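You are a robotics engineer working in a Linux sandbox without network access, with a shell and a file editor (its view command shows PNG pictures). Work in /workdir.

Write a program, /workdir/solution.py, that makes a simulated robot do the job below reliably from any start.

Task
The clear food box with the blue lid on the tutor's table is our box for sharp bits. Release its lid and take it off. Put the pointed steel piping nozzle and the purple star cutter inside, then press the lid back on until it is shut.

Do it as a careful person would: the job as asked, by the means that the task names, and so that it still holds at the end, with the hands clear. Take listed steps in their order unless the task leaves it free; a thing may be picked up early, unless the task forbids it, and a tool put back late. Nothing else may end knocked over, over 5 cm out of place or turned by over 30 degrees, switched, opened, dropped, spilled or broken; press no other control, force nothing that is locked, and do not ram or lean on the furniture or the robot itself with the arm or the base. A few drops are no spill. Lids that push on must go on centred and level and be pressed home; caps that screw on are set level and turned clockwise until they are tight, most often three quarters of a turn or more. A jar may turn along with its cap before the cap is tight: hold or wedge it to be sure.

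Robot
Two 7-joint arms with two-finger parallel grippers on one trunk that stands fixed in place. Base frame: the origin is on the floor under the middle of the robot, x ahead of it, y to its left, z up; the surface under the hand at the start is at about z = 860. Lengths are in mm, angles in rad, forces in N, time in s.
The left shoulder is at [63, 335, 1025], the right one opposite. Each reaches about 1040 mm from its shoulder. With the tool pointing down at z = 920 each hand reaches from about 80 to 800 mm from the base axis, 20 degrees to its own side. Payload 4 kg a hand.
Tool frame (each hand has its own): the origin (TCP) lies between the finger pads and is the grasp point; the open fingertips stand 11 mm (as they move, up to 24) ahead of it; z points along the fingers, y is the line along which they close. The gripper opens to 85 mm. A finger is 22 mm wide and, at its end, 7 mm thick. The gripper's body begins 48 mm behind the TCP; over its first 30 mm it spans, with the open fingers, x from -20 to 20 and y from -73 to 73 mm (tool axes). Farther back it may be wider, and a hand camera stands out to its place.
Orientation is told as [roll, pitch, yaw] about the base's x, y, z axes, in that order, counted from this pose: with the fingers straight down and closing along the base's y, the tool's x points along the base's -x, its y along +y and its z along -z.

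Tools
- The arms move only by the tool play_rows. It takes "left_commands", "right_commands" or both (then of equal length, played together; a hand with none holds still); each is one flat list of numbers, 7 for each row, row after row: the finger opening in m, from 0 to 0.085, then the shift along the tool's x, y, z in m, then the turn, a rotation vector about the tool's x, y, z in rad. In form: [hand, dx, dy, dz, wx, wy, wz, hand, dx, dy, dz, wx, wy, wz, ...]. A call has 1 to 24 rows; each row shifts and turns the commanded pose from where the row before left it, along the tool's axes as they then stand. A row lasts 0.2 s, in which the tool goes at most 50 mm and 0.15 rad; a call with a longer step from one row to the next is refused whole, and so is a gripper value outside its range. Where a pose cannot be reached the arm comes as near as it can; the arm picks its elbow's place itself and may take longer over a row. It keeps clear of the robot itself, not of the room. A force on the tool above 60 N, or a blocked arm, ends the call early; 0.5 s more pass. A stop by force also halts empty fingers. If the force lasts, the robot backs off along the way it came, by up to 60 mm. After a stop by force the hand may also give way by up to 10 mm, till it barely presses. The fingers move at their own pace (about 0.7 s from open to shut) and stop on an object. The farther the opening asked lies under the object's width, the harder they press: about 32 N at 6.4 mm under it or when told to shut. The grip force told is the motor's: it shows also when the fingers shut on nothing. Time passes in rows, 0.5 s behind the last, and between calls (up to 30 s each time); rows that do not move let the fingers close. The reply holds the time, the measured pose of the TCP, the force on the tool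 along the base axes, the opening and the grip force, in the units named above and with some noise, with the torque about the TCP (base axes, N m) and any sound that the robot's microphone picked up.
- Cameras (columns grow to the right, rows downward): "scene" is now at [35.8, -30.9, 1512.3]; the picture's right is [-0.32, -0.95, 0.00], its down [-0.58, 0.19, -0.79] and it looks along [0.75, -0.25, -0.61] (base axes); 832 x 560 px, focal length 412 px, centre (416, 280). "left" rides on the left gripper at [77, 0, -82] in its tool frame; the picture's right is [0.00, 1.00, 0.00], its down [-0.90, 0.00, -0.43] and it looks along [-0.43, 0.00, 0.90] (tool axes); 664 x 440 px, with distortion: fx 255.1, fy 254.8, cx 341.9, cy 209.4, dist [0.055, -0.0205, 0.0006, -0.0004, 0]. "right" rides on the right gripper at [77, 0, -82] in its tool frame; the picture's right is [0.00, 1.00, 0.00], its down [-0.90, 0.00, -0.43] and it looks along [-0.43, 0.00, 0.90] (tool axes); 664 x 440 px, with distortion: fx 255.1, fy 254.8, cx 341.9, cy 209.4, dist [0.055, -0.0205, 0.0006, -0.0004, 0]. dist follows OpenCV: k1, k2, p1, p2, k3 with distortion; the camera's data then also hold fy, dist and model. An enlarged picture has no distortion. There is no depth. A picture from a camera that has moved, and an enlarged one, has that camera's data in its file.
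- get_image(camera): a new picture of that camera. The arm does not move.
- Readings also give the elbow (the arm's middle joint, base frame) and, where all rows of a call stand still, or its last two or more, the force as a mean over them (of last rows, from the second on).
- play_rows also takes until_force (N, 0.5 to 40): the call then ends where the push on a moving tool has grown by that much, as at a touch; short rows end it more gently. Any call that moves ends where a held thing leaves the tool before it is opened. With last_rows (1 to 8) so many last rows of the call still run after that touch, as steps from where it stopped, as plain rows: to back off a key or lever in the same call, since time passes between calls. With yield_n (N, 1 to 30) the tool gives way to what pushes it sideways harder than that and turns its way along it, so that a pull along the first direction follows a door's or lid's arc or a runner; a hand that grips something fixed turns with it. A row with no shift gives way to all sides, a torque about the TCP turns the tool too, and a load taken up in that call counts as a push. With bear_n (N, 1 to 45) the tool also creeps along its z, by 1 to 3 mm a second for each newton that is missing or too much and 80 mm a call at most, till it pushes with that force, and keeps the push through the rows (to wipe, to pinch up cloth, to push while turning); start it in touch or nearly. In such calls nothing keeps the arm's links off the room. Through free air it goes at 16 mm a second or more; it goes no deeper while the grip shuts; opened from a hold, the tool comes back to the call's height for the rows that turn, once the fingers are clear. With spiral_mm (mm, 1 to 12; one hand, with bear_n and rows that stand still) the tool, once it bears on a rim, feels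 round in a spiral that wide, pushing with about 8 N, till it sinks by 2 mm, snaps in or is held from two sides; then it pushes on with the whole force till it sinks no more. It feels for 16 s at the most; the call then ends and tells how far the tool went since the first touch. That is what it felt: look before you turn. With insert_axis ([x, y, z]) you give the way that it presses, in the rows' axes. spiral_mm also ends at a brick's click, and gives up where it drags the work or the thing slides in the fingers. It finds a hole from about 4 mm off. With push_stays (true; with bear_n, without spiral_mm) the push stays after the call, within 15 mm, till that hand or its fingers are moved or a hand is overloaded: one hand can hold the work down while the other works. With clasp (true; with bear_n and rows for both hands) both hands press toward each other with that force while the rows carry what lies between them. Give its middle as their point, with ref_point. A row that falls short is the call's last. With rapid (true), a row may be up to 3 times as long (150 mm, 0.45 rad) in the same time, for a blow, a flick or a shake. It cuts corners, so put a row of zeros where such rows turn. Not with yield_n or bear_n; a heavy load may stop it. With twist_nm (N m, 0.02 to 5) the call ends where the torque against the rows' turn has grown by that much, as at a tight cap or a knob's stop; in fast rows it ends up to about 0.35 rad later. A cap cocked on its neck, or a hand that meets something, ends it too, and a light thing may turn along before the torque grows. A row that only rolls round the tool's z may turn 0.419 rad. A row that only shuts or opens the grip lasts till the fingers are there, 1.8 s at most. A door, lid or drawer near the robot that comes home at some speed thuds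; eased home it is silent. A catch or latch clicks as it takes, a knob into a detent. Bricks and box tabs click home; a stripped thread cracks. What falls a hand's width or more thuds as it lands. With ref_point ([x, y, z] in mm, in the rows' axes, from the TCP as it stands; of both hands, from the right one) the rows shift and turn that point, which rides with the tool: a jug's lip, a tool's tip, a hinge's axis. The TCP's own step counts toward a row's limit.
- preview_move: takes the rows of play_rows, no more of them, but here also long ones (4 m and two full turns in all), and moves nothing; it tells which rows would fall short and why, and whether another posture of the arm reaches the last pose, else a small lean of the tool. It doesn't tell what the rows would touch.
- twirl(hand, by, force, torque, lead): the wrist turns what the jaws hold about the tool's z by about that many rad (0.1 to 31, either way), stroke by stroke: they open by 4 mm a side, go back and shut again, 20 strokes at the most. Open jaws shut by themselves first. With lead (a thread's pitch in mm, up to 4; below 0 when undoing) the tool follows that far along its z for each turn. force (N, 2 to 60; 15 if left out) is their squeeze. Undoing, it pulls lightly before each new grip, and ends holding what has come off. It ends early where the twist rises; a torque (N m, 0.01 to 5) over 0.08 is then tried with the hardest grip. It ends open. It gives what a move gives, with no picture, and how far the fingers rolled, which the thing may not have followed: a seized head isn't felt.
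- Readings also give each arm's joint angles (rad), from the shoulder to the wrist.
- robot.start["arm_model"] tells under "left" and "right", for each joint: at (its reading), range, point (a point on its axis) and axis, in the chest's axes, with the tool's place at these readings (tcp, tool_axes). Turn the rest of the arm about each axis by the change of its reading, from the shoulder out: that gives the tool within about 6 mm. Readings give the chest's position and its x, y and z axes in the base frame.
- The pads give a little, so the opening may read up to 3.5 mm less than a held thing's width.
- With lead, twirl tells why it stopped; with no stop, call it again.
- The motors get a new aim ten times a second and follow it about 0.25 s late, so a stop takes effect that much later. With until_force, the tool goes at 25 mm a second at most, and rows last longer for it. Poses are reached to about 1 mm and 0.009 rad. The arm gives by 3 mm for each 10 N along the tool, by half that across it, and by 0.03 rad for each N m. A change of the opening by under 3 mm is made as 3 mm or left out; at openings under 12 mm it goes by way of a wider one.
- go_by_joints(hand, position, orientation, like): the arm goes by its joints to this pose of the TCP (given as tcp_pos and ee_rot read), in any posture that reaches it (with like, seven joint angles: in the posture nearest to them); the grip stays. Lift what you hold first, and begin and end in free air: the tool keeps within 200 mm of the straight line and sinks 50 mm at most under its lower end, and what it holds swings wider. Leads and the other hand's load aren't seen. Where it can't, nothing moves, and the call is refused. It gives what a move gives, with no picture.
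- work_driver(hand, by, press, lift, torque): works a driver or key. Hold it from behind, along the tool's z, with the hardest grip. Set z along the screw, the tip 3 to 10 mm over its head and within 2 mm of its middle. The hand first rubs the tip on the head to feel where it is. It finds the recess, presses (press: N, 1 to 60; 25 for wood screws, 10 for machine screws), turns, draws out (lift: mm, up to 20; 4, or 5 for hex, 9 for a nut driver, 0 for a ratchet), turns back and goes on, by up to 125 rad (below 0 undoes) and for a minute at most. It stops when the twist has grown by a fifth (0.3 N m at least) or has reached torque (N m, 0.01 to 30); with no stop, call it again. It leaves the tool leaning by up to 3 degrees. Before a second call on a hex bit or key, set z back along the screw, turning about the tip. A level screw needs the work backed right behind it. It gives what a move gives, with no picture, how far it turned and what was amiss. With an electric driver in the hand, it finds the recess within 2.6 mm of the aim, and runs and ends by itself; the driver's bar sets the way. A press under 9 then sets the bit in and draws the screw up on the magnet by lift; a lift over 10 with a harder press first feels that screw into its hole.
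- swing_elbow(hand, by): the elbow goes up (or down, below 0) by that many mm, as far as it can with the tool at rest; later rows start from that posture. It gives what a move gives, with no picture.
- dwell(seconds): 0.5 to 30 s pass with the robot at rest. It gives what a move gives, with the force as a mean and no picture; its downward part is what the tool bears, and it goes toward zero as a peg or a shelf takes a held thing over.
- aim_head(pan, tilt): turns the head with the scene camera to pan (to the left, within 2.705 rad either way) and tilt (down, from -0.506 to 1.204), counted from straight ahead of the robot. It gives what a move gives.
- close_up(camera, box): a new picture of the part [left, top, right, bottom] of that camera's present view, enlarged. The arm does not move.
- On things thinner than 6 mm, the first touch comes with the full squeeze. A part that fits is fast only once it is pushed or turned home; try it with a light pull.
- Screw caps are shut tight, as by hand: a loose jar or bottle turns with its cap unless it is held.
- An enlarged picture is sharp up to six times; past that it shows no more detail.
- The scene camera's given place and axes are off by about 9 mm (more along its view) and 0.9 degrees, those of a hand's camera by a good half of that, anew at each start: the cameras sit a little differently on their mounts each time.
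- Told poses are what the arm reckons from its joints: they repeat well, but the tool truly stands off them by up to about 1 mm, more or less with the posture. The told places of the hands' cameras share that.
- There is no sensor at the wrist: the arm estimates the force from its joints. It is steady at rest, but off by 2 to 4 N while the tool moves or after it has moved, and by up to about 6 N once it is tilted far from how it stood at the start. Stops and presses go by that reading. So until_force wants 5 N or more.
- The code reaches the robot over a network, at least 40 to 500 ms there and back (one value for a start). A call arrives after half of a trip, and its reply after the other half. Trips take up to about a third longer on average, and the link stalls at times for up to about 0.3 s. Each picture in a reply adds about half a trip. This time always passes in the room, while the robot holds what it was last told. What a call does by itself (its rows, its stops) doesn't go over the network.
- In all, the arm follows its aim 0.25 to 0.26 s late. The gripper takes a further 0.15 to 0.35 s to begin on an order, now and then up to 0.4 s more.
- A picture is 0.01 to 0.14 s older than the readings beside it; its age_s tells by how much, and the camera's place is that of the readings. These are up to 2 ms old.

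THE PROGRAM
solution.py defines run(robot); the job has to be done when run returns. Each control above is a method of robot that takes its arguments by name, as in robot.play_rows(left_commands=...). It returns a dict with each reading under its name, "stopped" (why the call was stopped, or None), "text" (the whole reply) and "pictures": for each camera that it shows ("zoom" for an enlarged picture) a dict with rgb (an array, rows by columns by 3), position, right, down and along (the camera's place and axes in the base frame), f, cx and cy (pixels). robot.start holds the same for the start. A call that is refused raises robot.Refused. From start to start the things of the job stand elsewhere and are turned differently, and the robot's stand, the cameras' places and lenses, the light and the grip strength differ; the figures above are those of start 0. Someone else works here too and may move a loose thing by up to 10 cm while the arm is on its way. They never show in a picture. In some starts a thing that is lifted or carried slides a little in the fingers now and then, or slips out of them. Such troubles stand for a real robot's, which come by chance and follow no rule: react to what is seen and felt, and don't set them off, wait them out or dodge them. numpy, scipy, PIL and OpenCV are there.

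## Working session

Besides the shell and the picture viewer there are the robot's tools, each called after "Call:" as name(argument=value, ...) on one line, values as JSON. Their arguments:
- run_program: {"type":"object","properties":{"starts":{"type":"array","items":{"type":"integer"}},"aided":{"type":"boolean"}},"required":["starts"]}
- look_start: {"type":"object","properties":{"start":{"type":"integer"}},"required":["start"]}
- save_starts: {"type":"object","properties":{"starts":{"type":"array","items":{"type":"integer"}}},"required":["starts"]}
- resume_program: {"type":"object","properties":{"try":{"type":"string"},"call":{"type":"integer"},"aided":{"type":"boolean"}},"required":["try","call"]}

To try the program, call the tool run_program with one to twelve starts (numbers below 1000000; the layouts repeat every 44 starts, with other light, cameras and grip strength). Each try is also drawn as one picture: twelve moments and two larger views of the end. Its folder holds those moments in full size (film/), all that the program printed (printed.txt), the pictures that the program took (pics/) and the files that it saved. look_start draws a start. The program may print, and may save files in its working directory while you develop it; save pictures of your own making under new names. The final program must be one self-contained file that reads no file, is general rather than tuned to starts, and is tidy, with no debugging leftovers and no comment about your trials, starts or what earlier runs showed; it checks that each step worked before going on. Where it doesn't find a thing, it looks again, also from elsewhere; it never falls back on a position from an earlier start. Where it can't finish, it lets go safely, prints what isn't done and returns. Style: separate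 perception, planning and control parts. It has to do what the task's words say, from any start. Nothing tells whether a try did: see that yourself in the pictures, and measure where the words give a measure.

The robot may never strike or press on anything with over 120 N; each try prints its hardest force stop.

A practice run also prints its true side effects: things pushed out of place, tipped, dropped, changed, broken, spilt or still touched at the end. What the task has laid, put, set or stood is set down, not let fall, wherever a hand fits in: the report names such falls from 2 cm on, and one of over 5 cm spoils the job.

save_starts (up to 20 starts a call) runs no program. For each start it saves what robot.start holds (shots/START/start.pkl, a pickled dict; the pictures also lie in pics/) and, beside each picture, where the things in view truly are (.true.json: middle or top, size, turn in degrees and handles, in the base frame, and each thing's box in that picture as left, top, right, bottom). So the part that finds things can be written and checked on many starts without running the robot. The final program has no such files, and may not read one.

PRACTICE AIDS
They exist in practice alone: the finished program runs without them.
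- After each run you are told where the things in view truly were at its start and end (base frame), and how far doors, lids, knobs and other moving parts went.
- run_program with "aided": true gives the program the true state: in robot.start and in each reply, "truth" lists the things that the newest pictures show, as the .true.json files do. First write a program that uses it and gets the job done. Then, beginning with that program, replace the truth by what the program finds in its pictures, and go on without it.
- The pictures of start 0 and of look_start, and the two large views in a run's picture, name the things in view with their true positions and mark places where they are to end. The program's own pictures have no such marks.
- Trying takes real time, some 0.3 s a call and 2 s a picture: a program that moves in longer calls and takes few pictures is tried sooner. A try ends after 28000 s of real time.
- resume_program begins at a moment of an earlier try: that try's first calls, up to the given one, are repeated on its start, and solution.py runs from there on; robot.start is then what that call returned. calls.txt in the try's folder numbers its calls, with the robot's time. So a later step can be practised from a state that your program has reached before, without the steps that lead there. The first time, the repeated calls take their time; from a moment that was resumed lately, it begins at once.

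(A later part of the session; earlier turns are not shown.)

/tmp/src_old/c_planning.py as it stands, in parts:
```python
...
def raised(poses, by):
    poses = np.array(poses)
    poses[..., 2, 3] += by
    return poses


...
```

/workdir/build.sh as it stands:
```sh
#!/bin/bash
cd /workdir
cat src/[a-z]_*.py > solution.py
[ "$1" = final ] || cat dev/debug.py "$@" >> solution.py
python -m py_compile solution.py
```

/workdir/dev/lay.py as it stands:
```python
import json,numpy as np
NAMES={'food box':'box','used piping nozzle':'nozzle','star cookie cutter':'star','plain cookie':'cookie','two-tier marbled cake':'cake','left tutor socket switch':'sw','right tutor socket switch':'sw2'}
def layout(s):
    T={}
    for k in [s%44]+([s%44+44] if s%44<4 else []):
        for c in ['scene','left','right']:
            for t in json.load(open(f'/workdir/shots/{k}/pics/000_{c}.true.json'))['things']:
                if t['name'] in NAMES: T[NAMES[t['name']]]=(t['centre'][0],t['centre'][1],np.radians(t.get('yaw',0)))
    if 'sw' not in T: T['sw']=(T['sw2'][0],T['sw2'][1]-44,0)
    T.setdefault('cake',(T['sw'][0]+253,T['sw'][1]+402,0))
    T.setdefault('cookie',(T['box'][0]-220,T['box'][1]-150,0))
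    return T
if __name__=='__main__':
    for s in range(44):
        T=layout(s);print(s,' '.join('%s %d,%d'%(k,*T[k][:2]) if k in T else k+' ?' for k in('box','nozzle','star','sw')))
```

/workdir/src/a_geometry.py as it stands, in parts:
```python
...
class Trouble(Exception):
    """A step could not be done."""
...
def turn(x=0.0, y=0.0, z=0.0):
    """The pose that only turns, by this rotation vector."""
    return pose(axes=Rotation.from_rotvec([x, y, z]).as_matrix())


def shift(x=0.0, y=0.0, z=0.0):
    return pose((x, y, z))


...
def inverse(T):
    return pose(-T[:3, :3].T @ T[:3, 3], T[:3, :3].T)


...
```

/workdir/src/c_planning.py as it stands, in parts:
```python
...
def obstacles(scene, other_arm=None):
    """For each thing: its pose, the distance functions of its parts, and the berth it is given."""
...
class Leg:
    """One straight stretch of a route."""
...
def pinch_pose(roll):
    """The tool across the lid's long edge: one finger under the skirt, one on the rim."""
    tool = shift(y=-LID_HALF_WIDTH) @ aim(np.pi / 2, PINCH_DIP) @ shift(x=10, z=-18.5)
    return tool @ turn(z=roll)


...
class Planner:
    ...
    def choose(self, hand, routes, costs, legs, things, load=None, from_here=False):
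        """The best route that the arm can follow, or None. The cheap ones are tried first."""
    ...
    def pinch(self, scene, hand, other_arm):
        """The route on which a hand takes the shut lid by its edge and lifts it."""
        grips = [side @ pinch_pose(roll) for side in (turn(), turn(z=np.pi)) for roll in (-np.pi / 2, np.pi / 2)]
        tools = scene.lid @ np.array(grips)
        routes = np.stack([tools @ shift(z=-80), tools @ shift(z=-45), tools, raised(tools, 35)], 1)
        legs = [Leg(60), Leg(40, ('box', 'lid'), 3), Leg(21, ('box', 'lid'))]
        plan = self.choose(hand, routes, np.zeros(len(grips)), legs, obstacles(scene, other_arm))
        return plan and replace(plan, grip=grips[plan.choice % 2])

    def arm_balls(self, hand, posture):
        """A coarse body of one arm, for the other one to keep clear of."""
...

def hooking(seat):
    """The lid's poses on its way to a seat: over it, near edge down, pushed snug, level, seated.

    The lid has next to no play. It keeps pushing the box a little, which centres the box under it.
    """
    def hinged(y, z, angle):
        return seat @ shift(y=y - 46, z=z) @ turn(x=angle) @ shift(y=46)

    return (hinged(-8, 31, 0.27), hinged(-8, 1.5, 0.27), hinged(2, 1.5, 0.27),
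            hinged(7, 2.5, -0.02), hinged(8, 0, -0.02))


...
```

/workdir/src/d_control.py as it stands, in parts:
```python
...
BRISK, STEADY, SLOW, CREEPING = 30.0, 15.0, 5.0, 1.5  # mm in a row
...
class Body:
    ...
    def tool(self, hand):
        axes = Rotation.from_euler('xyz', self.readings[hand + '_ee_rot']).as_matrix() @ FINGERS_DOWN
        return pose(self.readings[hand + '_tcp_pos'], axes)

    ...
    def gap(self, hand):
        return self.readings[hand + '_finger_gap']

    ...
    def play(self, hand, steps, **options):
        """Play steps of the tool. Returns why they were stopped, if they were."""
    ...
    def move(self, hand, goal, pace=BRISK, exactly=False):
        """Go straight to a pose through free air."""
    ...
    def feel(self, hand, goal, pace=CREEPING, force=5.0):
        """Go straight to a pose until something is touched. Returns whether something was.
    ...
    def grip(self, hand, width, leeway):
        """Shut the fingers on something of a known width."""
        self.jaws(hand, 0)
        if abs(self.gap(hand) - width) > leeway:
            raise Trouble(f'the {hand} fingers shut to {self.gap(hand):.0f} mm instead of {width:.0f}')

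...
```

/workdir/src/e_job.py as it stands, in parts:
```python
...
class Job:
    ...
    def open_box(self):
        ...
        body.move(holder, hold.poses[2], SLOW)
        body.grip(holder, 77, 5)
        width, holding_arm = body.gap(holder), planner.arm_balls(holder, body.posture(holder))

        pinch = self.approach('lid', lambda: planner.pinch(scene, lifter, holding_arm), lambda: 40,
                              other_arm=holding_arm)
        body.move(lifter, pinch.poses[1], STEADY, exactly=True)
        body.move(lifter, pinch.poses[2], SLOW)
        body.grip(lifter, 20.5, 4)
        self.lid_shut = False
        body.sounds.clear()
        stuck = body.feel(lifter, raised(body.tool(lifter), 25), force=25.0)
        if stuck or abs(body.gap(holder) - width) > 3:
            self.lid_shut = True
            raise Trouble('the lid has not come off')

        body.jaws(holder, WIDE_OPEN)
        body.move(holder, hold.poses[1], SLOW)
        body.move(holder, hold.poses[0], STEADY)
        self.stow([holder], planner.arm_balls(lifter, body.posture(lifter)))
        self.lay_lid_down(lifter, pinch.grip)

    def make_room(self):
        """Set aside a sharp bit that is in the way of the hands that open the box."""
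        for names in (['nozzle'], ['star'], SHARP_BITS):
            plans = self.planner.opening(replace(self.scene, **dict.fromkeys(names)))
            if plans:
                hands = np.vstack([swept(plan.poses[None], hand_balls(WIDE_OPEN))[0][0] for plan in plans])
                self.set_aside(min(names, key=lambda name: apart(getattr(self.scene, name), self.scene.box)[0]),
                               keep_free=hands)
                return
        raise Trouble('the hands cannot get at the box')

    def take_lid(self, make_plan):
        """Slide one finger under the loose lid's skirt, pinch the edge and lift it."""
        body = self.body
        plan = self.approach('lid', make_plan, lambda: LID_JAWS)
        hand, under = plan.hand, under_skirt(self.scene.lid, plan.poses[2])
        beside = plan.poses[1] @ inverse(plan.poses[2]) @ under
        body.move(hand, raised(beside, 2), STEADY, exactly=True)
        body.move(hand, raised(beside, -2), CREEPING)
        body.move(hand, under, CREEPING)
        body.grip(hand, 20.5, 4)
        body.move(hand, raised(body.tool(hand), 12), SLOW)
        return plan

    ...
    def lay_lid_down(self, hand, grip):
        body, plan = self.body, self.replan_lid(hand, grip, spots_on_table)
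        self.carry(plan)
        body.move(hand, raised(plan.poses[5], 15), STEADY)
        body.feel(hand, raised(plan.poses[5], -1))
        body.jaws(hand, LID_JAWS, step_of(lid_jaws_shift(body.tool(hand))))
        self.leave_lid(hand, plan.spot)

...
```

```bash
cd /workdir; for d in runs/02[0-9]_*; do echo == $d; grep -B4 -A3 "until_force': 25" $d/log.txt | grep -v 'go_b\|fit ' | cut -c1-150 | grep "play" | tail -n +2 | head -6; done 2>&1 | head -130
```

```text
== runs/020_start6
 103.8    #55 play l 1  [531.9, 30.3, 956.7] [-0.974, 0.007, 1.566] F [-0.5, 0.7, -0.6] gap 40.3  
 106.5    #56 play l 10  [570.4, 31.4, 930.3] [-0.974, -0.002, 1.558] F [-1.2, -0.2, 0.8] gap 40.3  
 107.8    #57 play l 1  [570.3, 31.3, 930.0] [-0.974, -0.002, 1.558] F [-1.8, -0.4, 0.8] gap 20.5  
 111.9    #58 play l 17 {'until_force': 25.0} [570.0, 31.3, 954.7] [-0.974, -0.002, 1.558] F [-2.2, -1.8, 0.3] gap 20.5  ['heard: pop']
 113.2    #59 play r 1  [629.0, -32.8, 882.2] [-0.007, 1.128, -1.576] F [2.4, 0.0, -1.9] gap 85.3  
 116.7    #60 play r 14  [629.3, -92.6, 911.3] [-0.004, 1.119, -1.574] F [4.5, -1.3, -1.4] gap 85.3  
== runs/021_start0
  90.7    #56 play l 1  [582.2, -17.2, 956.8] [-0.97, 0.003, 1.644] F [-3.5, -0.9, 3.4] gap 40.0  
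  93.2    #57 play l 10  [618.9, -13.6, 931.1] [-0.971, -0.005, 1.653] F [-4.0, -0.3, 1.8] gap 40.0  
  94.6    #58 play l 1  [618.6, -13.3, 931.0] [-0.974, -0.003, 1.654] F [-2.9, -0.1, 4.2] gap 20.8  
  98.5    #59 play l 17 {'until_force': 25.0} [618.6, -13.1, 954.6] [-0.97, -0.005, 1.653] F [-3.6, -1.6, -0.6] gap 20.5  ['heard: pop']
  99.7    #60 play r 1  [676.3, -75.8, 881.4] [-0.007, 1.122, -1.772] F [-2.7, 0.2, 3.0] gap 85.2  
 103.0    #61 play r 14  [664.9, -134.3, 910.5] [-0.005, 1.123, -1.772] F [0.0, 2.9, 1.2] gap 85.2  
== runs/021_start6
 104.5    #55 play l 1  [532.3, 30.8, 955.3] [-0.97, 0.007, 1.555] F [-0.1, 0.1, 0.0] gap 40.3  
 107.1    #56 play l 9  [570.1, 30.9, 930.8] [-0.97, -0.003, 1.555] F [-1.3, 0.3, 0.7] gap 40.3  
 108.4    #57 play l 1  [569.9, 31.1, 930.5] [-0.974, -0.002, 1.562] F [-1.4, 0.3, 0.8] gap 20.5  
 112.5    #58 play l 17 {'until_force': 25.0} [569.7, 31.1, 955.5] [-0.976, -0.002, 1.56] F [-0.9, 0.0, -0.3] gap 20.5  ['heard: pop']
 113.8    #59 play r 1  [629.2, -33.1, 881.9] [0.005, 1.124, -1.567] F [2.2, 0.0, -1.9] gap 85.3  
 117.4    #60 play r 14  [629.4, -92.6, 910.3] [-0.012, 1.124, -1.587] F [3.3, -0.2, -2.8] gap 85.3  
== runs/022_start1
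  95.5    #55 play l 1  [584.3, 38.4, 956.6] [-0.97, 0.0, 1.574] F [-2.7, 0.4, -1.7] gap 40.1  
  97.9    #56 play l 9  [620.1, 39.4, 929.9] [-0.977, 0.0, 1.574] F [-3.3, 0.9, 1.4] gap 40.1  
  99.3    #57 play l 1  [620.2, 39.7, 930.2] [-0.977, 0.0, 1.574] F [-3.0, 1.0, 1.0] gap 20.9  
 103.4    #58 play l 17 {'until_force': 25.0} [620.4, 39.7, 954.7] [-0.977, 0.0, 1.574] F [-1.6, 0.3, -2.2] gap 20.4  ['heard: pop']
 104.6    #59 play r 1  [678.9, -22.8, 882.0] [0.002, 1.113, -1.567] F [-2.4, 3.4, -1.5] gap 85.2  
 108.0    #60 play r 14  [678.6, -82.5, 910.6] [0.002, 1.122, -1.571] F [-1.7, 4.3, -2.5] gap 85.2  
== runs/022_start2
== runs/022_start3
  93.8    #56 play l 1  [534.5, -150.8, 955.9] [-0.972, 0.0, 1.576] F [-1.8, -2.3, -1.4] gap 40.4  
  96.3    #57 play l 9  [571.5, -150.9, 930.7] [-0.964, 0.0, 1.569] F [-1.5, 0.0, -1.5] gap 40.4  
  97.5    #58 play l 1  [571.5, -151.8, 930.3] [-0.963, 0.0, 1.567] F [-1.4, -0.1, -2.2] gap 20.4  
 102.2    #59 play l 17 {'until_force': 25.0} [572.3, -151.1, 954.7] [-0.963, 0.0, 1.569] F [1.3, -1.5, -2.4] gap 20.4  ['heard: pop']
 103.4    #60 play r 1  [628.7, -212.0, 882.0] [-0.021, 1.12, -1.59] F [0.7, -0.6, -0.9] gap 85.2  
 106.6    #61 play r 13  [628.7, -270.2, 909.8] [0.001, 1.121, -1.574] F [0.2, -0.3, -0.8] gap 85.2  
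== runs/022_start5
  92.5    #55 play l 1  [615.0, -17.4, 956.2] [-0.972, 0.0, 1.55] F [0.9, -1.0, 3.1] gap 40.5  
  95.1    #56 play l 10  [652.6, -17.0, 930.4] [-0.964, 0.0, 1.543] F [1.6, -1.1, 3.1] gap 40.5  
  96.4    #57 play l 1  [652.5, -17.1, 930.2] [-0.964, 0.002, 1.543] F [1.4, -1.0, 3.1] gap 20.5  
 100.4    #58 play l 17 {'until_force': 25.0} [652.7, -17.0, 954.6] [-0.964, 0.0, 1.543] F [1.4, -0.4, 3.1] gap 20.5  ['heard: pop']
 101.7    #59 play r 1  [710.3, -80.0, 882.1] [-0.01, 1.121, -1.583] F [-0.2, -1.5, -2.4] gap 85.2  
 105.1    #60 play r 14  [710.0, -139.2, 910.9] [-0.007, 1.12, -1.581] F [-2.2, -0.9, -2.9] gap 85.2  
== runs/022_start7
 101.1    #55 play l 1  [566.6, 32.9, 955.8] [-0.977, -0.006, 1.559] F [1.5, -1.6, -0.3] gap 39.5  
 103.8    #56 play l 10  [603.9, 32.0, 930.8] [-0.969, 0.0, 1.56] F [2.3, -1.4, -0.7] gap 39.5  
 105.3    #57 play l 1  [603.5, 31.9, 930.5] [-0.969, 0.002, 1.56] F [1.9, -1.5, -0.5] gap 20.3  
 109.4    #58 play l 17 {'until_force': 25.0} [604.0, 32.4, 954.9] [-0.969, 0.0, 1.56] F [2.4, -1.5, -0.4] gap 20.3  ['heard: pop']
 110.8    #59 play r 1  [661.8, -29.1, 882.7] [0.012, 1.113, -1.553] F [2.2, 0.1, -4.2] gap 85.0  
 114.1    #60 play r 13  [662.1, -87.8, 911.0] [0.005, 1.121, -1.562] F [3.1, 1.3, -3.1] gap 85.0  
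== runs/022_start8
== runs/023_start7
== runs/024_start7
== runs/025_start7
== runs/026_start2
 101.9    #57 play l 1  [582.5, 108.5, 956.1] [-0.977, -0.004, 1.574] F [-0.7, 0.7, 1.7] gap 40.3  
 104.5    #58 play l 10  [620.5, 108.5, 930.3] [-0.967, 0.003, 1.576] F [0.9, -0.2, 0.5] gap 40.3  
 106.0    #59 play l 1  [620.7, 108.5, 930.2] [-0.967, 0.003, 1.574] F [0.4, 0.4, 0.3] gap 20.7  
 110.0    #60 play l 17 {'until_force': 25.0} [621.5, 109.1, 954.8] [-0.967, 0.003, 1.576] F [-0.1, -0.5, -2.9] gap 20.7  ['heard: pop']
 111.1    #61 play r 1  [678.3, 48.5, 882.6] [-0.004, 1.122, -1.583] F [0.3, 1.0, 0.7] gap 85.1  
 115.1    #62 play r 13  [676.9, -10.0, 910.5] [-0.004, 1.122, -1.583] F [1.1, -0.9, 0.0] gap 85.1  
== runs/026_start3
  95.3    #56 play l 1  [534.4, -150.6, 956.2] [-0.972, -0.005, 1.571] F [0.0, -1.1, -2.3] gap 40.4  
  97.9    #57 play l 10  [570.9, -149.8, 930.9] [-0.964, 0.002, 1.562] F [-1.4, -1.7, -3.2] gap 40.4  
  99.1    #58 play l 1  [570.6, -149.8, 930.8] [-0.964, 0.003, 1.562] F [-2.1, -1.5, -3.0] gap 20.4  
 103.1    #59 play l 17 {'until_force': 25.0} [571.1, -150.0, 955.7] [-0.964, 0.003, 1.562] F [-0.6, -1.6, -3.3] gap 20.4  ['heard: pop']
 104.2    #60 play r 1  [628.8, -212.1, 882.4] [0.009, 1.12, -1.56] F [-1.2, -0.2, 0.7] gap 85.2  
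 107.5    #61 play r 13  [628.9, -270.6, 910.7] [0.01, 1.12, -1.56] F [-0.4, 1.1, 0.5] gap 85.2  
== runs/026_start7
 105.3    #56 play l 1  [566.4, 33.8, 956.3] [-0.97, -0.002, 1.553] F [2.0, -1.7, 0.6] gap 40.2  
 108.0    #57 play l 10  [603.6, 32.9, 931.1] [-0.971, 0.007, 1.556] F [0.9, -2.4, 1.6] gap 40.2  
 109.5    #58 play l 1  [603.2, 32.8, 930.7] [-0.968, 0.009, 1.555] F [0.4, -1.9, 0.9] gap 20.3  
 113.7    #59 play l 17 {'until_force': 25.0} [604.2, 32.7, 955.5] [-0.971, 0.009, 1.557] F [2.8, -1.6, 0.1] gap 20.3  ['heard: pop']
 115.1    #60 play r 1  [661.5, -28.6, 882.6] [0.005, 1.119, -1.561] F [2.8, 0.6, -3.8] gap 85.0  
 118.4    #61 play r 13  [661.5, -87.1, 910.8] [0.007, 1.117, -1.559] F [3.1, 0.9, -3.9] gap 85.0  
== runs/026_start8
 111.7    #58 play l 1  [584.3, 124.2, 956.3] [-0.976, -0.002, 1.583] F [1.5, 0.2, 0.6] gap 40.4  
 114.4    #59 play l 10  [621.4, 124.7, 929.9] [-0.967, 0.0, 1.576] F [0.4, -0.4, 0.7] gap 40.4  
 115.9    #60 play l 1  [621.5, 124.7, 930.4] [-0.969, 0.0, 1.576] F [1.6, -0.1, 2.1] gap 20.4  
 120.0    #61 play l 17 {'until_force': 25.0} [621.4, 125.2, 954.4] [-0.965, 0.0, 1.576] F [1.0, -0.4, -0.3] gap 20.4  ['heard: pop']
 121.1    #62 play r 1  [680.8, 65.6, 883.8] [0.002, 1.114, -1.571] F [1.2, -1.4, 1.1] gap 85.2  
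 125.1    #63 play r 13  [679.2, 8.9, 909.7] [0.0, 1.122, -1.573] F [1.1, -0.7, -1.3] gap 85.2  
== runs/027_start2
 228.8    #6 play l 24 {'until_force': 6} [662.2, 110.8, 958.7] [0.002, 0.15, 2.793] F [0.8, 0.8, 1.5] gap 0.0 STOP stopped in row 4 (left hand): the 
 230.8    #8 play l 24 {'until_force': 8} [662.6, 110.7, 958.7] [0.002, 0.15, 2.793] F [1.1, 0.0, 1.4] gap 0.0 STOP stopped in row 6 (left hand): the 
 233.2    #10 play l 24 {'until_force': 12} [662.7, 110.4, 958.8] [0.003, 0.152, 2.793] F [0.8, -0.1, 2.3] gap 0.0 STOP stopped in row 7 (left hand): 
 236.7    #12 play l 24 {'until_force': 25} [663.4, 110.1, 958.7] [-0.002, 0.157, 2.793] F [1.4, -0.7, 2.2] gap 0.0 STOP stopped in row 13 (left hand)
 238.9    #14 play l 7  [662.6, 110.4, 987.2] [0.002, 0.15, 2.793] F [1.4, -1.1, -3.9] gap 0.0  
== runs/028_start2
 228.8    #6 play l 24 {'until_force': 6} [674.6, 114.1, 956.9] [-0.002, 0.302, 2.445] F [1.0, 1.4, 0.5] gap 0.0 STOP stopped in row 5 (left hand): th
 230.9    #8 play l 24 {'until_force': 8} [674.0, 113.9, 957.0] [0.002, 0.304, 2.449] F [0.5, 0.7, 1.7] gap 0.0 STOP stopped in row 6 (left hand): the
 233.4    #10 play l 24 {'until_force': 12} [674.1, 114.0, 956.9] [0.0, 0.314, 2.449] F [-0.4, -0.1, 2.8] gap 0.0 STOP stopped in row 8 (left hand): t
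 237.2    #12 play l 24 {'until_force': 25} [672.2, 114.4, 956.6] [-0.019, 0.332, 2.438] F [-0.5, -0.8, 2.9] gap 0.0 STOP stopped in row 14 (left hand
 239.3    #14 play l 6  [672.7, 114.7, 985.5] [-0.021, 0.334, 2.438] F [0.9, 0.8, -3.1] gap 0.0  
== runs/029_start3
  96.9    #56 play l 1  [536.9, -150.2, 955.2] [-0.965, -0.007, 1.567] F [-0.8, -1.9, -3.4] gap 40.4  
  99.3    #57 play l 9  [572.8, -149.7, 929.6] [-0.974, 0.002, 1.569] F [-2.3, -1.6, -3.1] gap 40.4  
 100.5    #58 play l 1  [571.6, -150.8, 929.7] [-0.974, 0.002, 1.569] F [-1.3, -1.2, -2.5] gap 20.4  
 104.5    #59 play l 17 {'until_force': 25.0} [571.7, -150.6, 948.2] [-0.958, -0.013, 1.562] F [-2.4, -3.7, -18.3] gap 20.8  ['heard: pop']
 107.1    #60 play r 1  [630.9, -208.7, 895.5] [-0.021, 1.129, -1.578] F [-0.8, 0.8, -0.6] gap 85.2  
 110.3    #61 play r 13  [625.9, -273.3, 898.1] [0.017, 1.115, -1.571] F [0.7, 0.0, -1.7] gap 85.2  
== runs/029_start7
 105.9    #56 play l 1  [568.3, 31.7, 956.5] [-0.972, 0.0, 1.561] F [2.2, -2.2, 1.2] gap 40.2  
 108.6    #57 play l 10  [606.0, 32.0, 929.5] [-0.965, 0.0, 1.562] F [3.6, -2.6, 0.0] gap 40.2  
 110.1    #58 play l 1  [605.6, 32.4, 929.2] [-0.965, 0.0, 1.562] F [2.3, -1.8, 1.6] gap 20.3  
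 114.2    #59 play l 17 {'until_force': 25.0} [605.8, 32.0, 949.3] [-0.953, -0.007, 1.555] F [0.6, -3.7, -12.0] gap 21.3  ['heard: pop']
 116.8    #60 play r 1  [664.2, -26.1, 893.9] [-0.007, 1.131, -1.569] F [1.9, 1.6, -3.2] gap 85.0  
 120.1    #61 play r 13  [660.6, -90.0, 899.0] [0.0, 1.113, -1.573] F [3.2, 0.9, -3.9] gap 85.0  
```

```bash
cd /workdir; cat dev/debug.py; cat /tmp/exp.py; cat dev/off.py; ls /workdir/runs/029_start7 /workdir/runs/029_start7/film | head -50
```

```text
# ---- development only
import builtins, time, traceback, sys
np.set_printoptions(suppress=True, precision=1, linewidth=200)
_log = open('log.txt', 'w')
_clock = [0.0]
def log(*a): builtins.print('%6.1f' % _clock[0], *a, file=_log, flush=True)
def print(*a):
    log('PRINT', *a); builtins.print(str(a[0])[:150])
def fmt(T):
    if T is None: return 'None'
    return '(%.1f %.1f %.1f y%.1f t%.1f)' % (*T[:3, 3], np.degrees(yaw_of(T)), np.degrees(tilt_of(T)))
_truth = {}
_NAMES = {'food box': 'box', 'used piping nozzle': 'nozzle', 'star cookie cutter': 'star', 'lid': 'lid'}
_ncall = [0]
_call = Body.call
def call(self, control, **kw):
    reply = _call(self, control, **kw); _clock[0] = reply.get('clock', _clock[0]); _ncall[0] += 1
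    T = reply.get('truth')
    if T:
        for t in (T.get('things', T) if isinstance(T, dict) else T):
            if t['name'] in _NAMES: _truth[_NAMES[t['name']]] = (t['centre'], t.get('yaw'), t.get('tilt'), round(_clock[0]))
    h = kw.get('hand') or next((x for x in HANDS if x + '_commands' in kw), None)
    extra = [l for l in reply['text'].split('\n') if not l.startswith(('left_', 'right_', 'chest', 'head ', 'clock', 'stopped')) and 'allow a turn' not in l and l.strip()]
    if h:
        log('   #%d' % _ncall[0], control[:4], h[0], len(kw.get(h + '_commands', [])) // 7, {k: v for k, v in kw.items() if k in ('until_force', 'bear_n')} or '', reply[h + '_tcp_pos'], reply[h + '_ee_rot'], 'F', reply[h + '_contact_force'], 'gap', reply[h + '_finger_gap'], ('STOP ' + reply['stopped'][:90]) if reply['stopped'] else '', [e[:120] for e in extra] or '')
    return reply
Body.call = call
def wrap(cls, name, show=None):
    f = getattr(cls, name)
    def g(self, *a, **k):
        if show is None: log('>>', name, *[x for x in a if isinstance(x, str)], '#%d' % _ncall[0])
        r = f(self, *a, **k)
        if show: show(self, r, *a, **k)
        return r
    setattr(cls, name, g)
for _n in 'hook_lid open_box make_room take_lid park_lid lay_lid_down put_lid_on press_lid set_aside put_in let_go search survey set_down'.split(): wrap(Job, _n)
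wrap(Job, 'locate', lambda s, r, name, view: log(' = ', name, view.camera, r and fmt(getattr(s.scene, name)), 'TIPPED' if name in s.scene.tipped else '', 'truth', _truth.get(name)))
wrap(Job, 'lid_in_hand', lambda s, r, hand, grip: log(' =  in hand', step_of(grip @ inverse(r)) * [1, 1, 1, 57.3, 57.3, 57.3], fmt(s.body.tool(hand) @ inverse(r)), _truth.get('lid')))
wrap(Job, 'begin', lambda s, r, *a, **k: log(' -  plan', r.hand, 'cost %.1f' % r.cost, fmt(r.spot), r.postures[0].round(2).tolist(), s.body.posture(r.hand).round(2).tolist()))
_solve = solve_mount
def solve_mount(*a):
    r = _solve(*a); log(' =  mount', step_of(r[0]) * [1, 1, 1, 1000, 1000, 1000], fmt(r[1]), 'misfit %.2f' % r[2], [round(float(s.support), 2) for s in a[0]], _truth.get('lid')); return r
_fit = fit_outline
_spot_box = spot_box
def spot_box(*a):
    r = _spot_box(*a); _supports.append(round(float(r[1]), 2)); return r
def fit_outline(view, image, shape, *a, **k):
    r = _fit(view, image, shape, *a, **k); _supports.append(round(float(r.support), 2)); return r
_supports = []
for _n in ('lid', 'box', 'star'):
    def _show(s, r, *a, _n=_n, **k):
        log('      fit', _n, _supports[-3:]); _supports.clear()
    wrap(Eyes, _n, _show)
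_meet = meeting_point
def meeting_point(rays):
    r = _meet(rays); log('      icing', r[0], '%.1f' % r[1]); return r
import pickle, copy
_meta = []
def _record(kind, eyes, view, **kw):
    sc = eyes.scene
    _meta.append(dict(kind=kind, camera=view.camera, told=view.told, f=view.f, mount=eyes.mounts[view.camera], scene=dict(vars(sc)), truth=copy.deepcopy(_truth), t=_clock[0], **kw))
    pickle.dump(_meta, open('meta.pkl', 'wb'))
for _n in ('lid', 'box', 'star', 'icing'):
    def _mk(_n, f):
        def g(self, view, *a):
            _record(_n, self, view, args=a); return f(self, view, *a)
        return g
    setattr(Eyes, _n, _mk(_n, getattr(Eyes, _n)))
_run = run
def run(robot):
    t = time.process_time()
    try: _run(robot)
    except BaseException:
        log(traceback.format_exc()); raise
    log('END cpu %.0f calls %d' % (time.process_time() - t, _ncall[0]))
_n=[0]
def press_lid(self):
    scene,body=self.scene,self.body
    _n[0]+=1
    if _n[0]>4: self.lid_shut=True; return
    self.park_lid()
Job.press_lid=press_lid
_leave=Job.leave_lid
def leave(self,hand,spot):
    _leave(self,hand,spot)
    if spot[2,3]>900:
        self.eyes.look(hand); builtins.print(_n[0],_truth['box'][:2],_truth['lid'][:3])
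Job.leave_lid=leave
def put_in(self,name): self.boxed.add(name)
Job.put_in=put_in
ATTEMPTS=13
import sys,json,glob,pickle,time
sys.path.insert(0,'/workdir/dev')
for _f in sorted(glob.glob('/workdir/src/[a-z]_*.py')): exec(compile(open(_f).read(),_f,'exec'))
from lay import layout
np.set_printoptions(suppress=True,precision=2,linewidth=170)
def load(f):
    f=f[:-4] if f.endswith('.png') else f
    P=json.load(open(f+'.json'));P['rgb']=cv2.imread(f+'.png')[:,:,::-1].copy();return P
def true_scene(s):
    T=layout(s);u=lambda n,z=0: upright(T[n][0],T[n][1],860+z,T[n][2])
    return Scene(table=upright(T['sw'][0]+253,T['sw'][1]+17,860),box=u('box'),lid=u('box',51),nozzle=u('nozzle'),star=u('star'),cookie=u('cookie'),cake=u('cake'))
def start_of(f): return int(f.split('_start')[1].split('/')[0].split('_')[0])
def save(name,im):
    cv2.imwrite(name,np.clip(im,0,255)[...,::-1].astype('u1') if im.ndim==3 else np.clip(im,0,255).astype('u1'))
def overlay(s,shape,scale=1):
    im=np.clip(s.view.rgb,0,255).astype('u1');im=cv2.resize(im,None,fx=scale,fy=scale)
    pts,_=outline_samples(s.view,shape,s.pose,2.0,LID_FLAPS if shape is LID_SHAPE else ())
    for p in s.view.project(apply(s.pose,pts)): cv2.circle(im,tuple(((p+.5)*scale).round().astype(int)),1,(255,0,0),-1)
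    for p in s.pixels: cv2.circle(im,tuple(((p+.5)*scale).round().astype(int)),1,(0,255,0),-1)
    return im
def mount(*v): return nudge(np.array(v)/[1,1,1,1000,1000,1000])
/workdir/runs/029_start7:
calls.txt
film
film.png
log.txt
meta.pkl
pics
printed.txt
solution.py

/workdir/runs/029_start7/film:
00_0s.png
01_34s.png
02_72s.png
03_121s.png
04_167s.png
05_231s.png
06_297s.png
07_387s.png
08_478s.png
09_569s.png
10_649s.png
11_700s.png
```

```bash
cd /workdir; python - <<'EOF'
import re
def sub(f,a,b):
    s=open(f).read(); assert s.count(a)==1,(f,a,s.count(a)); open(f,'w').write(s.replace(a,b))
c='src/c_planning.py'; e='src/e_job.py'
sub(c,"shift(x=10, z=-18.5)","shift(x=10.3, z=-18.3)")
sub(c,'''        """The route on which a hand takes the shut lid by its edge and lifts it."""
        grips = [side @ pinch_pose(roll) for side in (turn(), turn(z=np.pi)) for roll in (-np.pi / 2, np.pi / 2)]
        tools = scene.lid @ np.array(grips)
        routes = np.stack([tools @ shift(z=-80), tools @ shift(z=-45), tools, raised(tools, 35)], 1)
        legs = [Leg(60), Leg(40, ('box', 'lid'), 3), Leg(21, ('box', 'lid'))]
        plan = self.choose(hand, routes, np.zeros(len(grips)), legs, obstacles(scene, other_arm))
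        return plan and replace(plan, grip=grips[plan.choice % 2])
''','''        """The route on which a hand takes the shut lid by its edge and lifts it."""
        seats = scene.lid @ np.array([turn(), turn(), turn(z=np.pi), turn(z=np.pi)])
        grips = np.array([pinch_pose(roll) for roll in (-np.pi / 2, np.pi / 2)] * 2)
        tools = seats @ grips
        routes = np.stack([tools @ shift(z=-80), tools @ shift(z=-45), tools, *(unhooking(seats) @ grips)], 1)
        legs = [Leg(60), Leg(40, ('box', 'lid'), 3)] + [Leg(21, ('box', 'lid'), 1)] * 3
        plan = self.choose(hand, routes, np.zeros(len(grips)), legs, obstacles(scene, other_arm))
        return plan and replace(plan, grip=grips[plan.choice])
''')
sub(c,'''def hooking(seat):
    """The lid's poses on its way to a seat: over it, near edge down, pushed snug, level, seated.

    The lid has next to no play. It keeps pushing the box a little, which centres the box under it.
    """
    def hinged(y, z, angle):
        return seat @ shift(y=y - 46, z=z) @ turn(x=angle) @ shift(y=46)

    return (hinged(-8, 31, 0.27), hinged(-8, 1.5, 0.27), hinged(2, 1.5, 0.27),
            hinged(7, 2.5, -0.02), hinged(8, 0, -0.02))
''','''def hinged(seat, stages):
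    """Poses of the lid near a seat. Each stage: its gripped edge's y and z from there, and its tilt."""
    return np.array([seat @ shift(y=y - 46, z=z) @ turn(x=tilt) @ shift(y=46) for y, z, tilt in stages])


def unhooking(seat):
    """The lid's way off the box: far edge up, drawn back until the finger clears the rim, lifted."""
    return hinged(seat, [(0, 5, 0.27), (-8, 5, 0.27), (-8, 33, 0.27)])


def hooking(seat):
    """The lid's way onto the box: over it, near edge down, pushed snug, level, seated.

    The lid has next to no play. It keeps pushing the box a little, which centres the box under it.
    """
    return hinged(seat, [(-8, 31, 0.27), (-8, 1.5, 0.27), (2, 1.5, 0.27), (7, 2.5, -0.02), (8, 0, -0.02)])
''')
sub(e,'''        body.grip(lifter, 20.5, 4)
        self.lid_shut = False
        body.sounds.clear()
        stuck = body.feel(lifter, raised(body.tool(lifter), 25), force=25.0)
        if stuck or abs(body.gap(holder) - width) > 3:
            self.lid_shut = True
            raise Trouble('the lid has not come off')

''','''        body.grip(lifter, 21, 4)
        tipped, drawn_back, lifted = unhooking(body.tool(lifter) @ inverse(pinch.grip)) @ pinch.grip
        self.release_lid(lifter)
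        body.move(lifter, tipped, SLOW)
        body.move(lifter, drawn_back, SLOW)
        if body.feel(lifter, lifted, SLOW, 10.0) or abs(body.gap(holder) - width) > 3:
            raise Trouble('the lid has not come off')

''')
sub(e,'''    def make_room(self):''','''    def release_lid(self, hand):
        """Pull the lid's edge up, little by little, until it pops."""
        body = self.body
        body.sounds.clear()
        for _ in range(7):
            body.move(hand, raised(body.tool(hand), 2.5), CREEPING)
            if 'pop' in body.sounds:
                self.lid_shut = False
                return
        raise Trouble('the lid has not let go')

    def make_room(self):''')
sub(e,'''        body.move(hand, raised(plan.poses[5], 15), STEADY)
        body.feel(hand, raised(plan.poses[5], -1))
''','''        if not body.feel(hand, raised(plan.poses[5], 12), SLOW, 8.0):
            body.feel(hand, raised(plan.poses[5], -1))
''')
sub(e,"body.grip(hand, 20.5, 4)","body.grip(hand, 21, 4)")
EOF
./build.sh /tmp/exp.py
```

```text
(no output)
```

Call:
run_program(starts=[7,3], aided=true)

```text
start 7: the program ran to its end; ended at 1029 s after 560 calls; force stops 0; side effects: none; picture: runs/030_start7/film.png
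truly, at the start (base frame, mm): food box middle [663.0, 30.0, 890.0], turned 90.0 degrees; used piping nozzle middle [387.0, 168.0, 881.0], turned 98.0 degrees; star cookie cutter middle [554.0, -207.0, 870.0], turned -24.0 degrees; right tutor socket switch middle [272.0, 127.0, 931.0], turned to -7.0 degrees (shut -7.0, open 7.0); left tutor socket switch middle [272.0, 83.0, 931.0], turned to -7.0 degrees (shut -7.0, open 7.0); plain cookie middle [443.0, -120.0, 864.0], turned 90.0 degrees; lid middle [663.0, 30.0, 919.0], turned 90.0 degrees
truly, at the end (base frame, mm): food box middle [669.0, 40.0, 890.0], turned 87.0 degrees; used piping nozzle middle [387.0, 168.0, 881.0], turned 98.0 degrees; star cookie cutter middle [554.0, -207.0, 870.0], turned -24.0 degrees; lid middle [669.0, 40.0, 921.0], turned 87.0 degrees; plain cookie middle [443.0, -120.0, 864.0], turned 90.0 degrees; left tutor socket switch middle [272.0, 83.0, 931.0], turned to -7.0 degrees (shut -7.0, open 7.0); right tutor socket switch middle [272.0, 127.0, 931.0], turned to -7.0 degrees (shut -7.0, open 7.0); two-tier marbled cake middle [525.0, 485.0, 991.0], turned 90.0 degrees
truly, parts that move: right tutor socket switch turns from -7 (shut) to 7 (open) degrees: -7 at the start, -7 to -7 on the way, -7 at the end; left tutor socket switch turns from -7 (shut) to 7 (open) degrees: -7 at the start, -7 to -7 on the way, -7 at the end
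Trouble: the lid has not let go.
Trouble: the lid has not let go.
Trouble: the lid has not let go.
Trouble: the lid has not let go.
Trouble: the lid has not let go.
Trouble: the lid has not let go.
Trouble: the lid has not let go.
Trouble: the lid has not let go.
Trouble: the lid has not let go.
Trouble: the lid has not let go.
Trouble: the lid has not let go.
Trouble: the lid has not let go.
Trouble: the lid has not let go.
Not done: the nozzle is not in the box, the star is not in the box.

start 3: the program ran to its end; ended at 644 s after 381 calls; force stops 0; side effects: food box was pushed out of place; picture: runs/030_start3/film.png
truly, at the start (base frame, mm): food box middle [630.0, -152.0, 890.0], turned 90.0 degrees; used piping nozzle middle [665.0, 157.0, 881.0], turned 55.0 degrees; star cookie cutter middle [427.0, -219.0, 870.0], turned -2.0 degrees; left tutor socket switch middle [272.0, 83.0, 931.0], turned to -7.0 degrees (shut -7.0, open 7.0); right tutor socket switch middle [272.0, 127.0, 931.0], turned to -7.0 degrees (shut -7.0, open 7.0); plain cookie middle [410.0, -302.0, 864.0], turned 90.0 degrees; lid middle [630.0, -152.0, 919.0], turned 90.0 degrees
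truly, at the end (base frame, mm): food box middle [702.0, -153.0, 890.0], turned 88.0 degrees; star cookie cutter middle [427.0, -219.0, 870.0], turned -2.0 degrees; lid middle [552.0, 0.0, 878.0], turned 127.0 degrees; plain cookie middle [410.0, -302.0, 864.0], turned 90.0 degrees; left tutor socket switch middle [272.0, 83.0, 931.0], turned to -7.0 degrees (shut -7.0, open 7.0); right tutor socket switch middle [272.0, 127.0, 931.0], turned to -7.0 degrees (shut -7.0, open 7.0)
truly, parts that move: left tutor socket switch turns from -7 (shut) to 7 (open) degrees: -7 at the start, -7 to -7 on the way, -7 at the end; right tutor socket switch turns from -7 (shut) to 7 (open) degrees: -7 at the start, -7 to -7 on the way, -7 at the end
0 ([635.0, -152.0, 890.0], 89.0) ([635.0, -152.0, 921.0], 89.0, 0)
1 ([646.0, -150.0, 890.0], 91.0) ([645.0, -150.0, 921.0], 91.0, 0)
2 ([661.0, -150.0, 890.0], 90.0) ([661.0, -151.0, 921.0], 90.0, 0)
3 ([676.0, -151.0, 890.0], 89.0) ([676.0, -151.0, 921.0], 89.0, 0)
4 ([692.0, -152.0, 890.0], 87.0) ([692.0, -152.0, 921.0], 87.0, 0)
Not done: the lid is not shut.
```

```bash
cd /workdir; grep -v 'go_b\|fit ' runs/030_start7/log.txt | cut -c1-170 | sed -n 15,62p
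```

```text
  72.8  =  nozzle scene (382.9 168.6 860.0 y0.0 t0.0)  truth ([387.0, 168.0, 881.0], 98.0, 0, 73)
  72.8  =  star scene (550.9 -205.0 860.0 y48.6 t0.0)  truth ([554.0, -207.0, 870.0], -24.0, 0, 73)
  72.8 >> open_box #42
  83.4  -  plan right cost 0.3 (661.9 31.9 860.0 y90.1 t0.0) [-0.09, 0.96, -0.0, 1.21, -1.15, 1.39, 2.15] [-0.11, 0.96, -0.04, 1.21, -1.12, 1.37, 2.14]
  83.4  =  lid right (661.2 31.9 911.0 y90.2 t0.0)  truth ([663.0, 30.0, 919.0], 90.0, 0, 83)
  86.1    #46 play r 4  [662.3, -87.2, 910.3] [0.009, 1.119, -1.555] F [3.2, 0.6, -2.8] gap 85.0  
  87.0    #47 play r 1  [662.3, -87.8, 910.4] [0.009, 1.127, -1.557] F [3.7, 0.3, -2.9] gap 85.0  
  90.5    #48 play r 14  [661.2, -28.1, 882.3] [-0.009, 1.118, -1.576] F [3.0, 1.1, -2.4] gap 85.0  
  92.3    #49 play r 1  [661.3, -28.1, 883.1] [-0.009, 1.118, -1.576] F [3.6, 0.8, -0.2] gap 77.3  
  94.0    #50 play l 1  [357.8, 579.2, 1220.7] [0.004, 0.14, -2.444] F [0.9, -1.4, 0.8] gap 39.5  
 100.8  -  plan left cost 0.7 None [0.93, 0.46, -0.0, 2.05, 1.66, 0.73, -0.77] [0.92, 0.46, -0.02, 2.04, 1.64, 0.75, -0.76]
 100.8  =  lid left (664.0 32.1 911.0 y89.1 t0.0)  truth ([662.0, 31.0, 919.0], 89.0, 0, 101)
 103.2    #55 play l 3  [569.4, 35.0, 955.2] [-0.97, 0.005, 1.55] F [1.3, -0.4, 0.8] gap 39.5  
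 104.2    #56 play l 1  [568.0, 32.6, 955.6] [-0.97, -0.003, 1.557] F [4.0, -1.6, 0.1] gap 39.5  
 106.9    #57 play l 10  [606.6, 33.4, 929.1] [-0.97, -0.003, 1.559] F [1.1, -0.7, 1.2] gap 39.5  
 108.6    #58 play l 1  [606.2, 32.6, 930.0] [-0.972, 0.004, 1.552] F [3.0, -1.7, 1.2] gap 20.3  ['heard: pop']
 109.9    #59 play l 2  [606.1, 33.0, 932.1] [-0.97, 0.002, 1.55] F [0.6, -1.3, 0.2] gap 20.3  
 111.0    #60 play l 2  [606.0, 33.2, 934.0] [-0.971, 0.002, 1.552] F [2.6, -2.2, -1.2] gap 20.3  
 112.1    #61 play l 2  [605.8, 33.2, 934.8] [-0.967, 0.0, 1.55] F [2.2, -2.1, -4.8] gap 20.3  
 113.2    #62 play l 2  [606.1, 33.5, 936.8] [-0.965, -0.002, 1.551] F [0.8, -0.8, -7.2] gap 20.3  
 114.4    #63 play l 2  [606.1, 33.2, 939.1] [-0.963, -0.003, 1.55] F [1.8, -2.3, -9.0] gap 20.3  
 115.5    #64 play l 2  [606.5, 33.2, 941.3] [-0.963, -0.003, 1.55] F [2.0, -2.9, -9.2] gap 20.3  
 116.6    #65 play l 2  [606.6, 32.8, 943.4] [-0.965, -0.005, 1.548] F [1.7, -3.1, -9.5] gap 20.3  
 116.6 PRINT Trouble: the lid has not let go.
 116.6 >> let_go #65
 118.2    #66 play l 24 {'until_force': 5.0} [607.2, 33.1, 937.9] [-0.969, 0.0, 1.552] F [3.1, -2.4, -4.6] gap 20.3 STOP stopped in row 5 (left hand): the force on the to
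 119.8    #67 play l 24 {'until_force': 5.0} [607.2, 33.5, 930.1] [-0.97, 0.003, 1.552] F [2.6, -0.7, 2.1] gap 20.3 STOP stopped in row 4 (left hand): the force on the to
 121.2    #68 play l 24 {'until_force': 5.0} [606.7, 33.3, 929.9] [-0.977, 0.005, 1.553] F [2.4, -2.8, 1.3] gap 20.3 STOP stopped in row 3 (left hand): the force on the t
 122.6    #69 play l 1  [605.6, 33.5, 928.7] [-0.972, 0.0, 1.551] F [2.4, -1.9, -0.2] gap 28.7  
 125.9    #70 play l 13  [552.1, 34.2, 965.8] [-0.974, 0.0, 1.551] F [3.6, -0.8, 0.1] gap 28.7  
 127.0    #71 play l 2  [552.9, 33.7, 996.1] [-0.972, 0.0, 1.551] F [1.8, -1.0, 1.9] gap 28.7  
 128.2    #72 play r 24 {'until_force': 5.0} [662.9, -28.1, 882.7] [-0.009, 1.108, -1.581] F [3.0, -0.1, -2.8] gap 77.3 STOP stopped in row 2 (right hand): the force on t
 129.4    #73 play r 24 {'until_force': 5.0} [662.9, -28.1, 882.7] [-0.009, 1.108, -1.581] F [3.3, -0.3, -3.2] gap 77.3 STOP stopped in row 2 (right hand): the force on t
 130.7    #74 play r 1  [662.9, -28.1, 882.6] [-0.009, 1.108, -1.581] F [3.4, 0.0, -4.0] gap 85.0  
 134.2    #75 play r 14  [663.2, -86.0, 911.4] [-0.007, 1.108, -1.579] F [4.7, 2.0, -2.5] gap 85.0  
 135.6    #76 play r 3  [662.9, -86.0, 941.3] [-0.009, 1.108, -1.581] F [2.7, 0.4, -4.3] gap 85.0  
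 149.1 >> survey #79
 149.1  =  lid scene (663.4 33.2 911.0 y89.2 t0.0)  truth ([663.0, 31.0, 921.0], 89.0, 0, 142)
 149.1  =  nozzle scene (382.9 168.6 860.0 y0.0 t0.0)  truth ([387.0, 168.0, 881.0], 98.0, 0, 149)
 149.1  =  star scene (550.9 -205.0 860.0 y48.5 t0.0)  truth ([554.0, -207.0, 870.0], -24.0, 0, 149)
 149.1 >> open_box #83
 158.9  -  plan right cost 0.3 (663.4 33.2 860.0 y89.2 t0.0) [-0.09, 0.95, -0.0, 1.23, -1.16, 1.38, 2.16] [-0.11, 0.96, -0.04, 1.23, -1.13, 1.36, 2.15]
 158.9  =  lid right (661.9 34.0 911.0 y89.7 t0.0)  truth ([663.0, 31.0, 921.0], 89.0, 0, 159)
 161.5    #87 play r 4  [660.0, -84.9, 910.2] [0.014, 1.122, -1.564] F [2.2, 0.1, -2.6] gap 85.0  
 162.4    #88 play r 1  [661.1, -85.2, 910.4] [-0.005, 1.122, -1.583] F [2.1, -0.5, -3.2] gap 85.0  
 165.8    #89 play r 13  [661.4, -26.7, 881.7] [-0.007, 1.113, -1.581] F [2.4, 0.9, -3.1] gap 85.0  
 167.8    #90 play r 1  [662.4, -27.4, 881.6] [-0.009, 1.113, -1.583] F [2.4, 1.1, -3.4] gap 77.3  
 169.2    #91 play l 1  [358.1, 579.3, 1221.0] [-0.002, 0.14, -2.44] F [0.7, 0.2, -0.3] gap 39.9  
```

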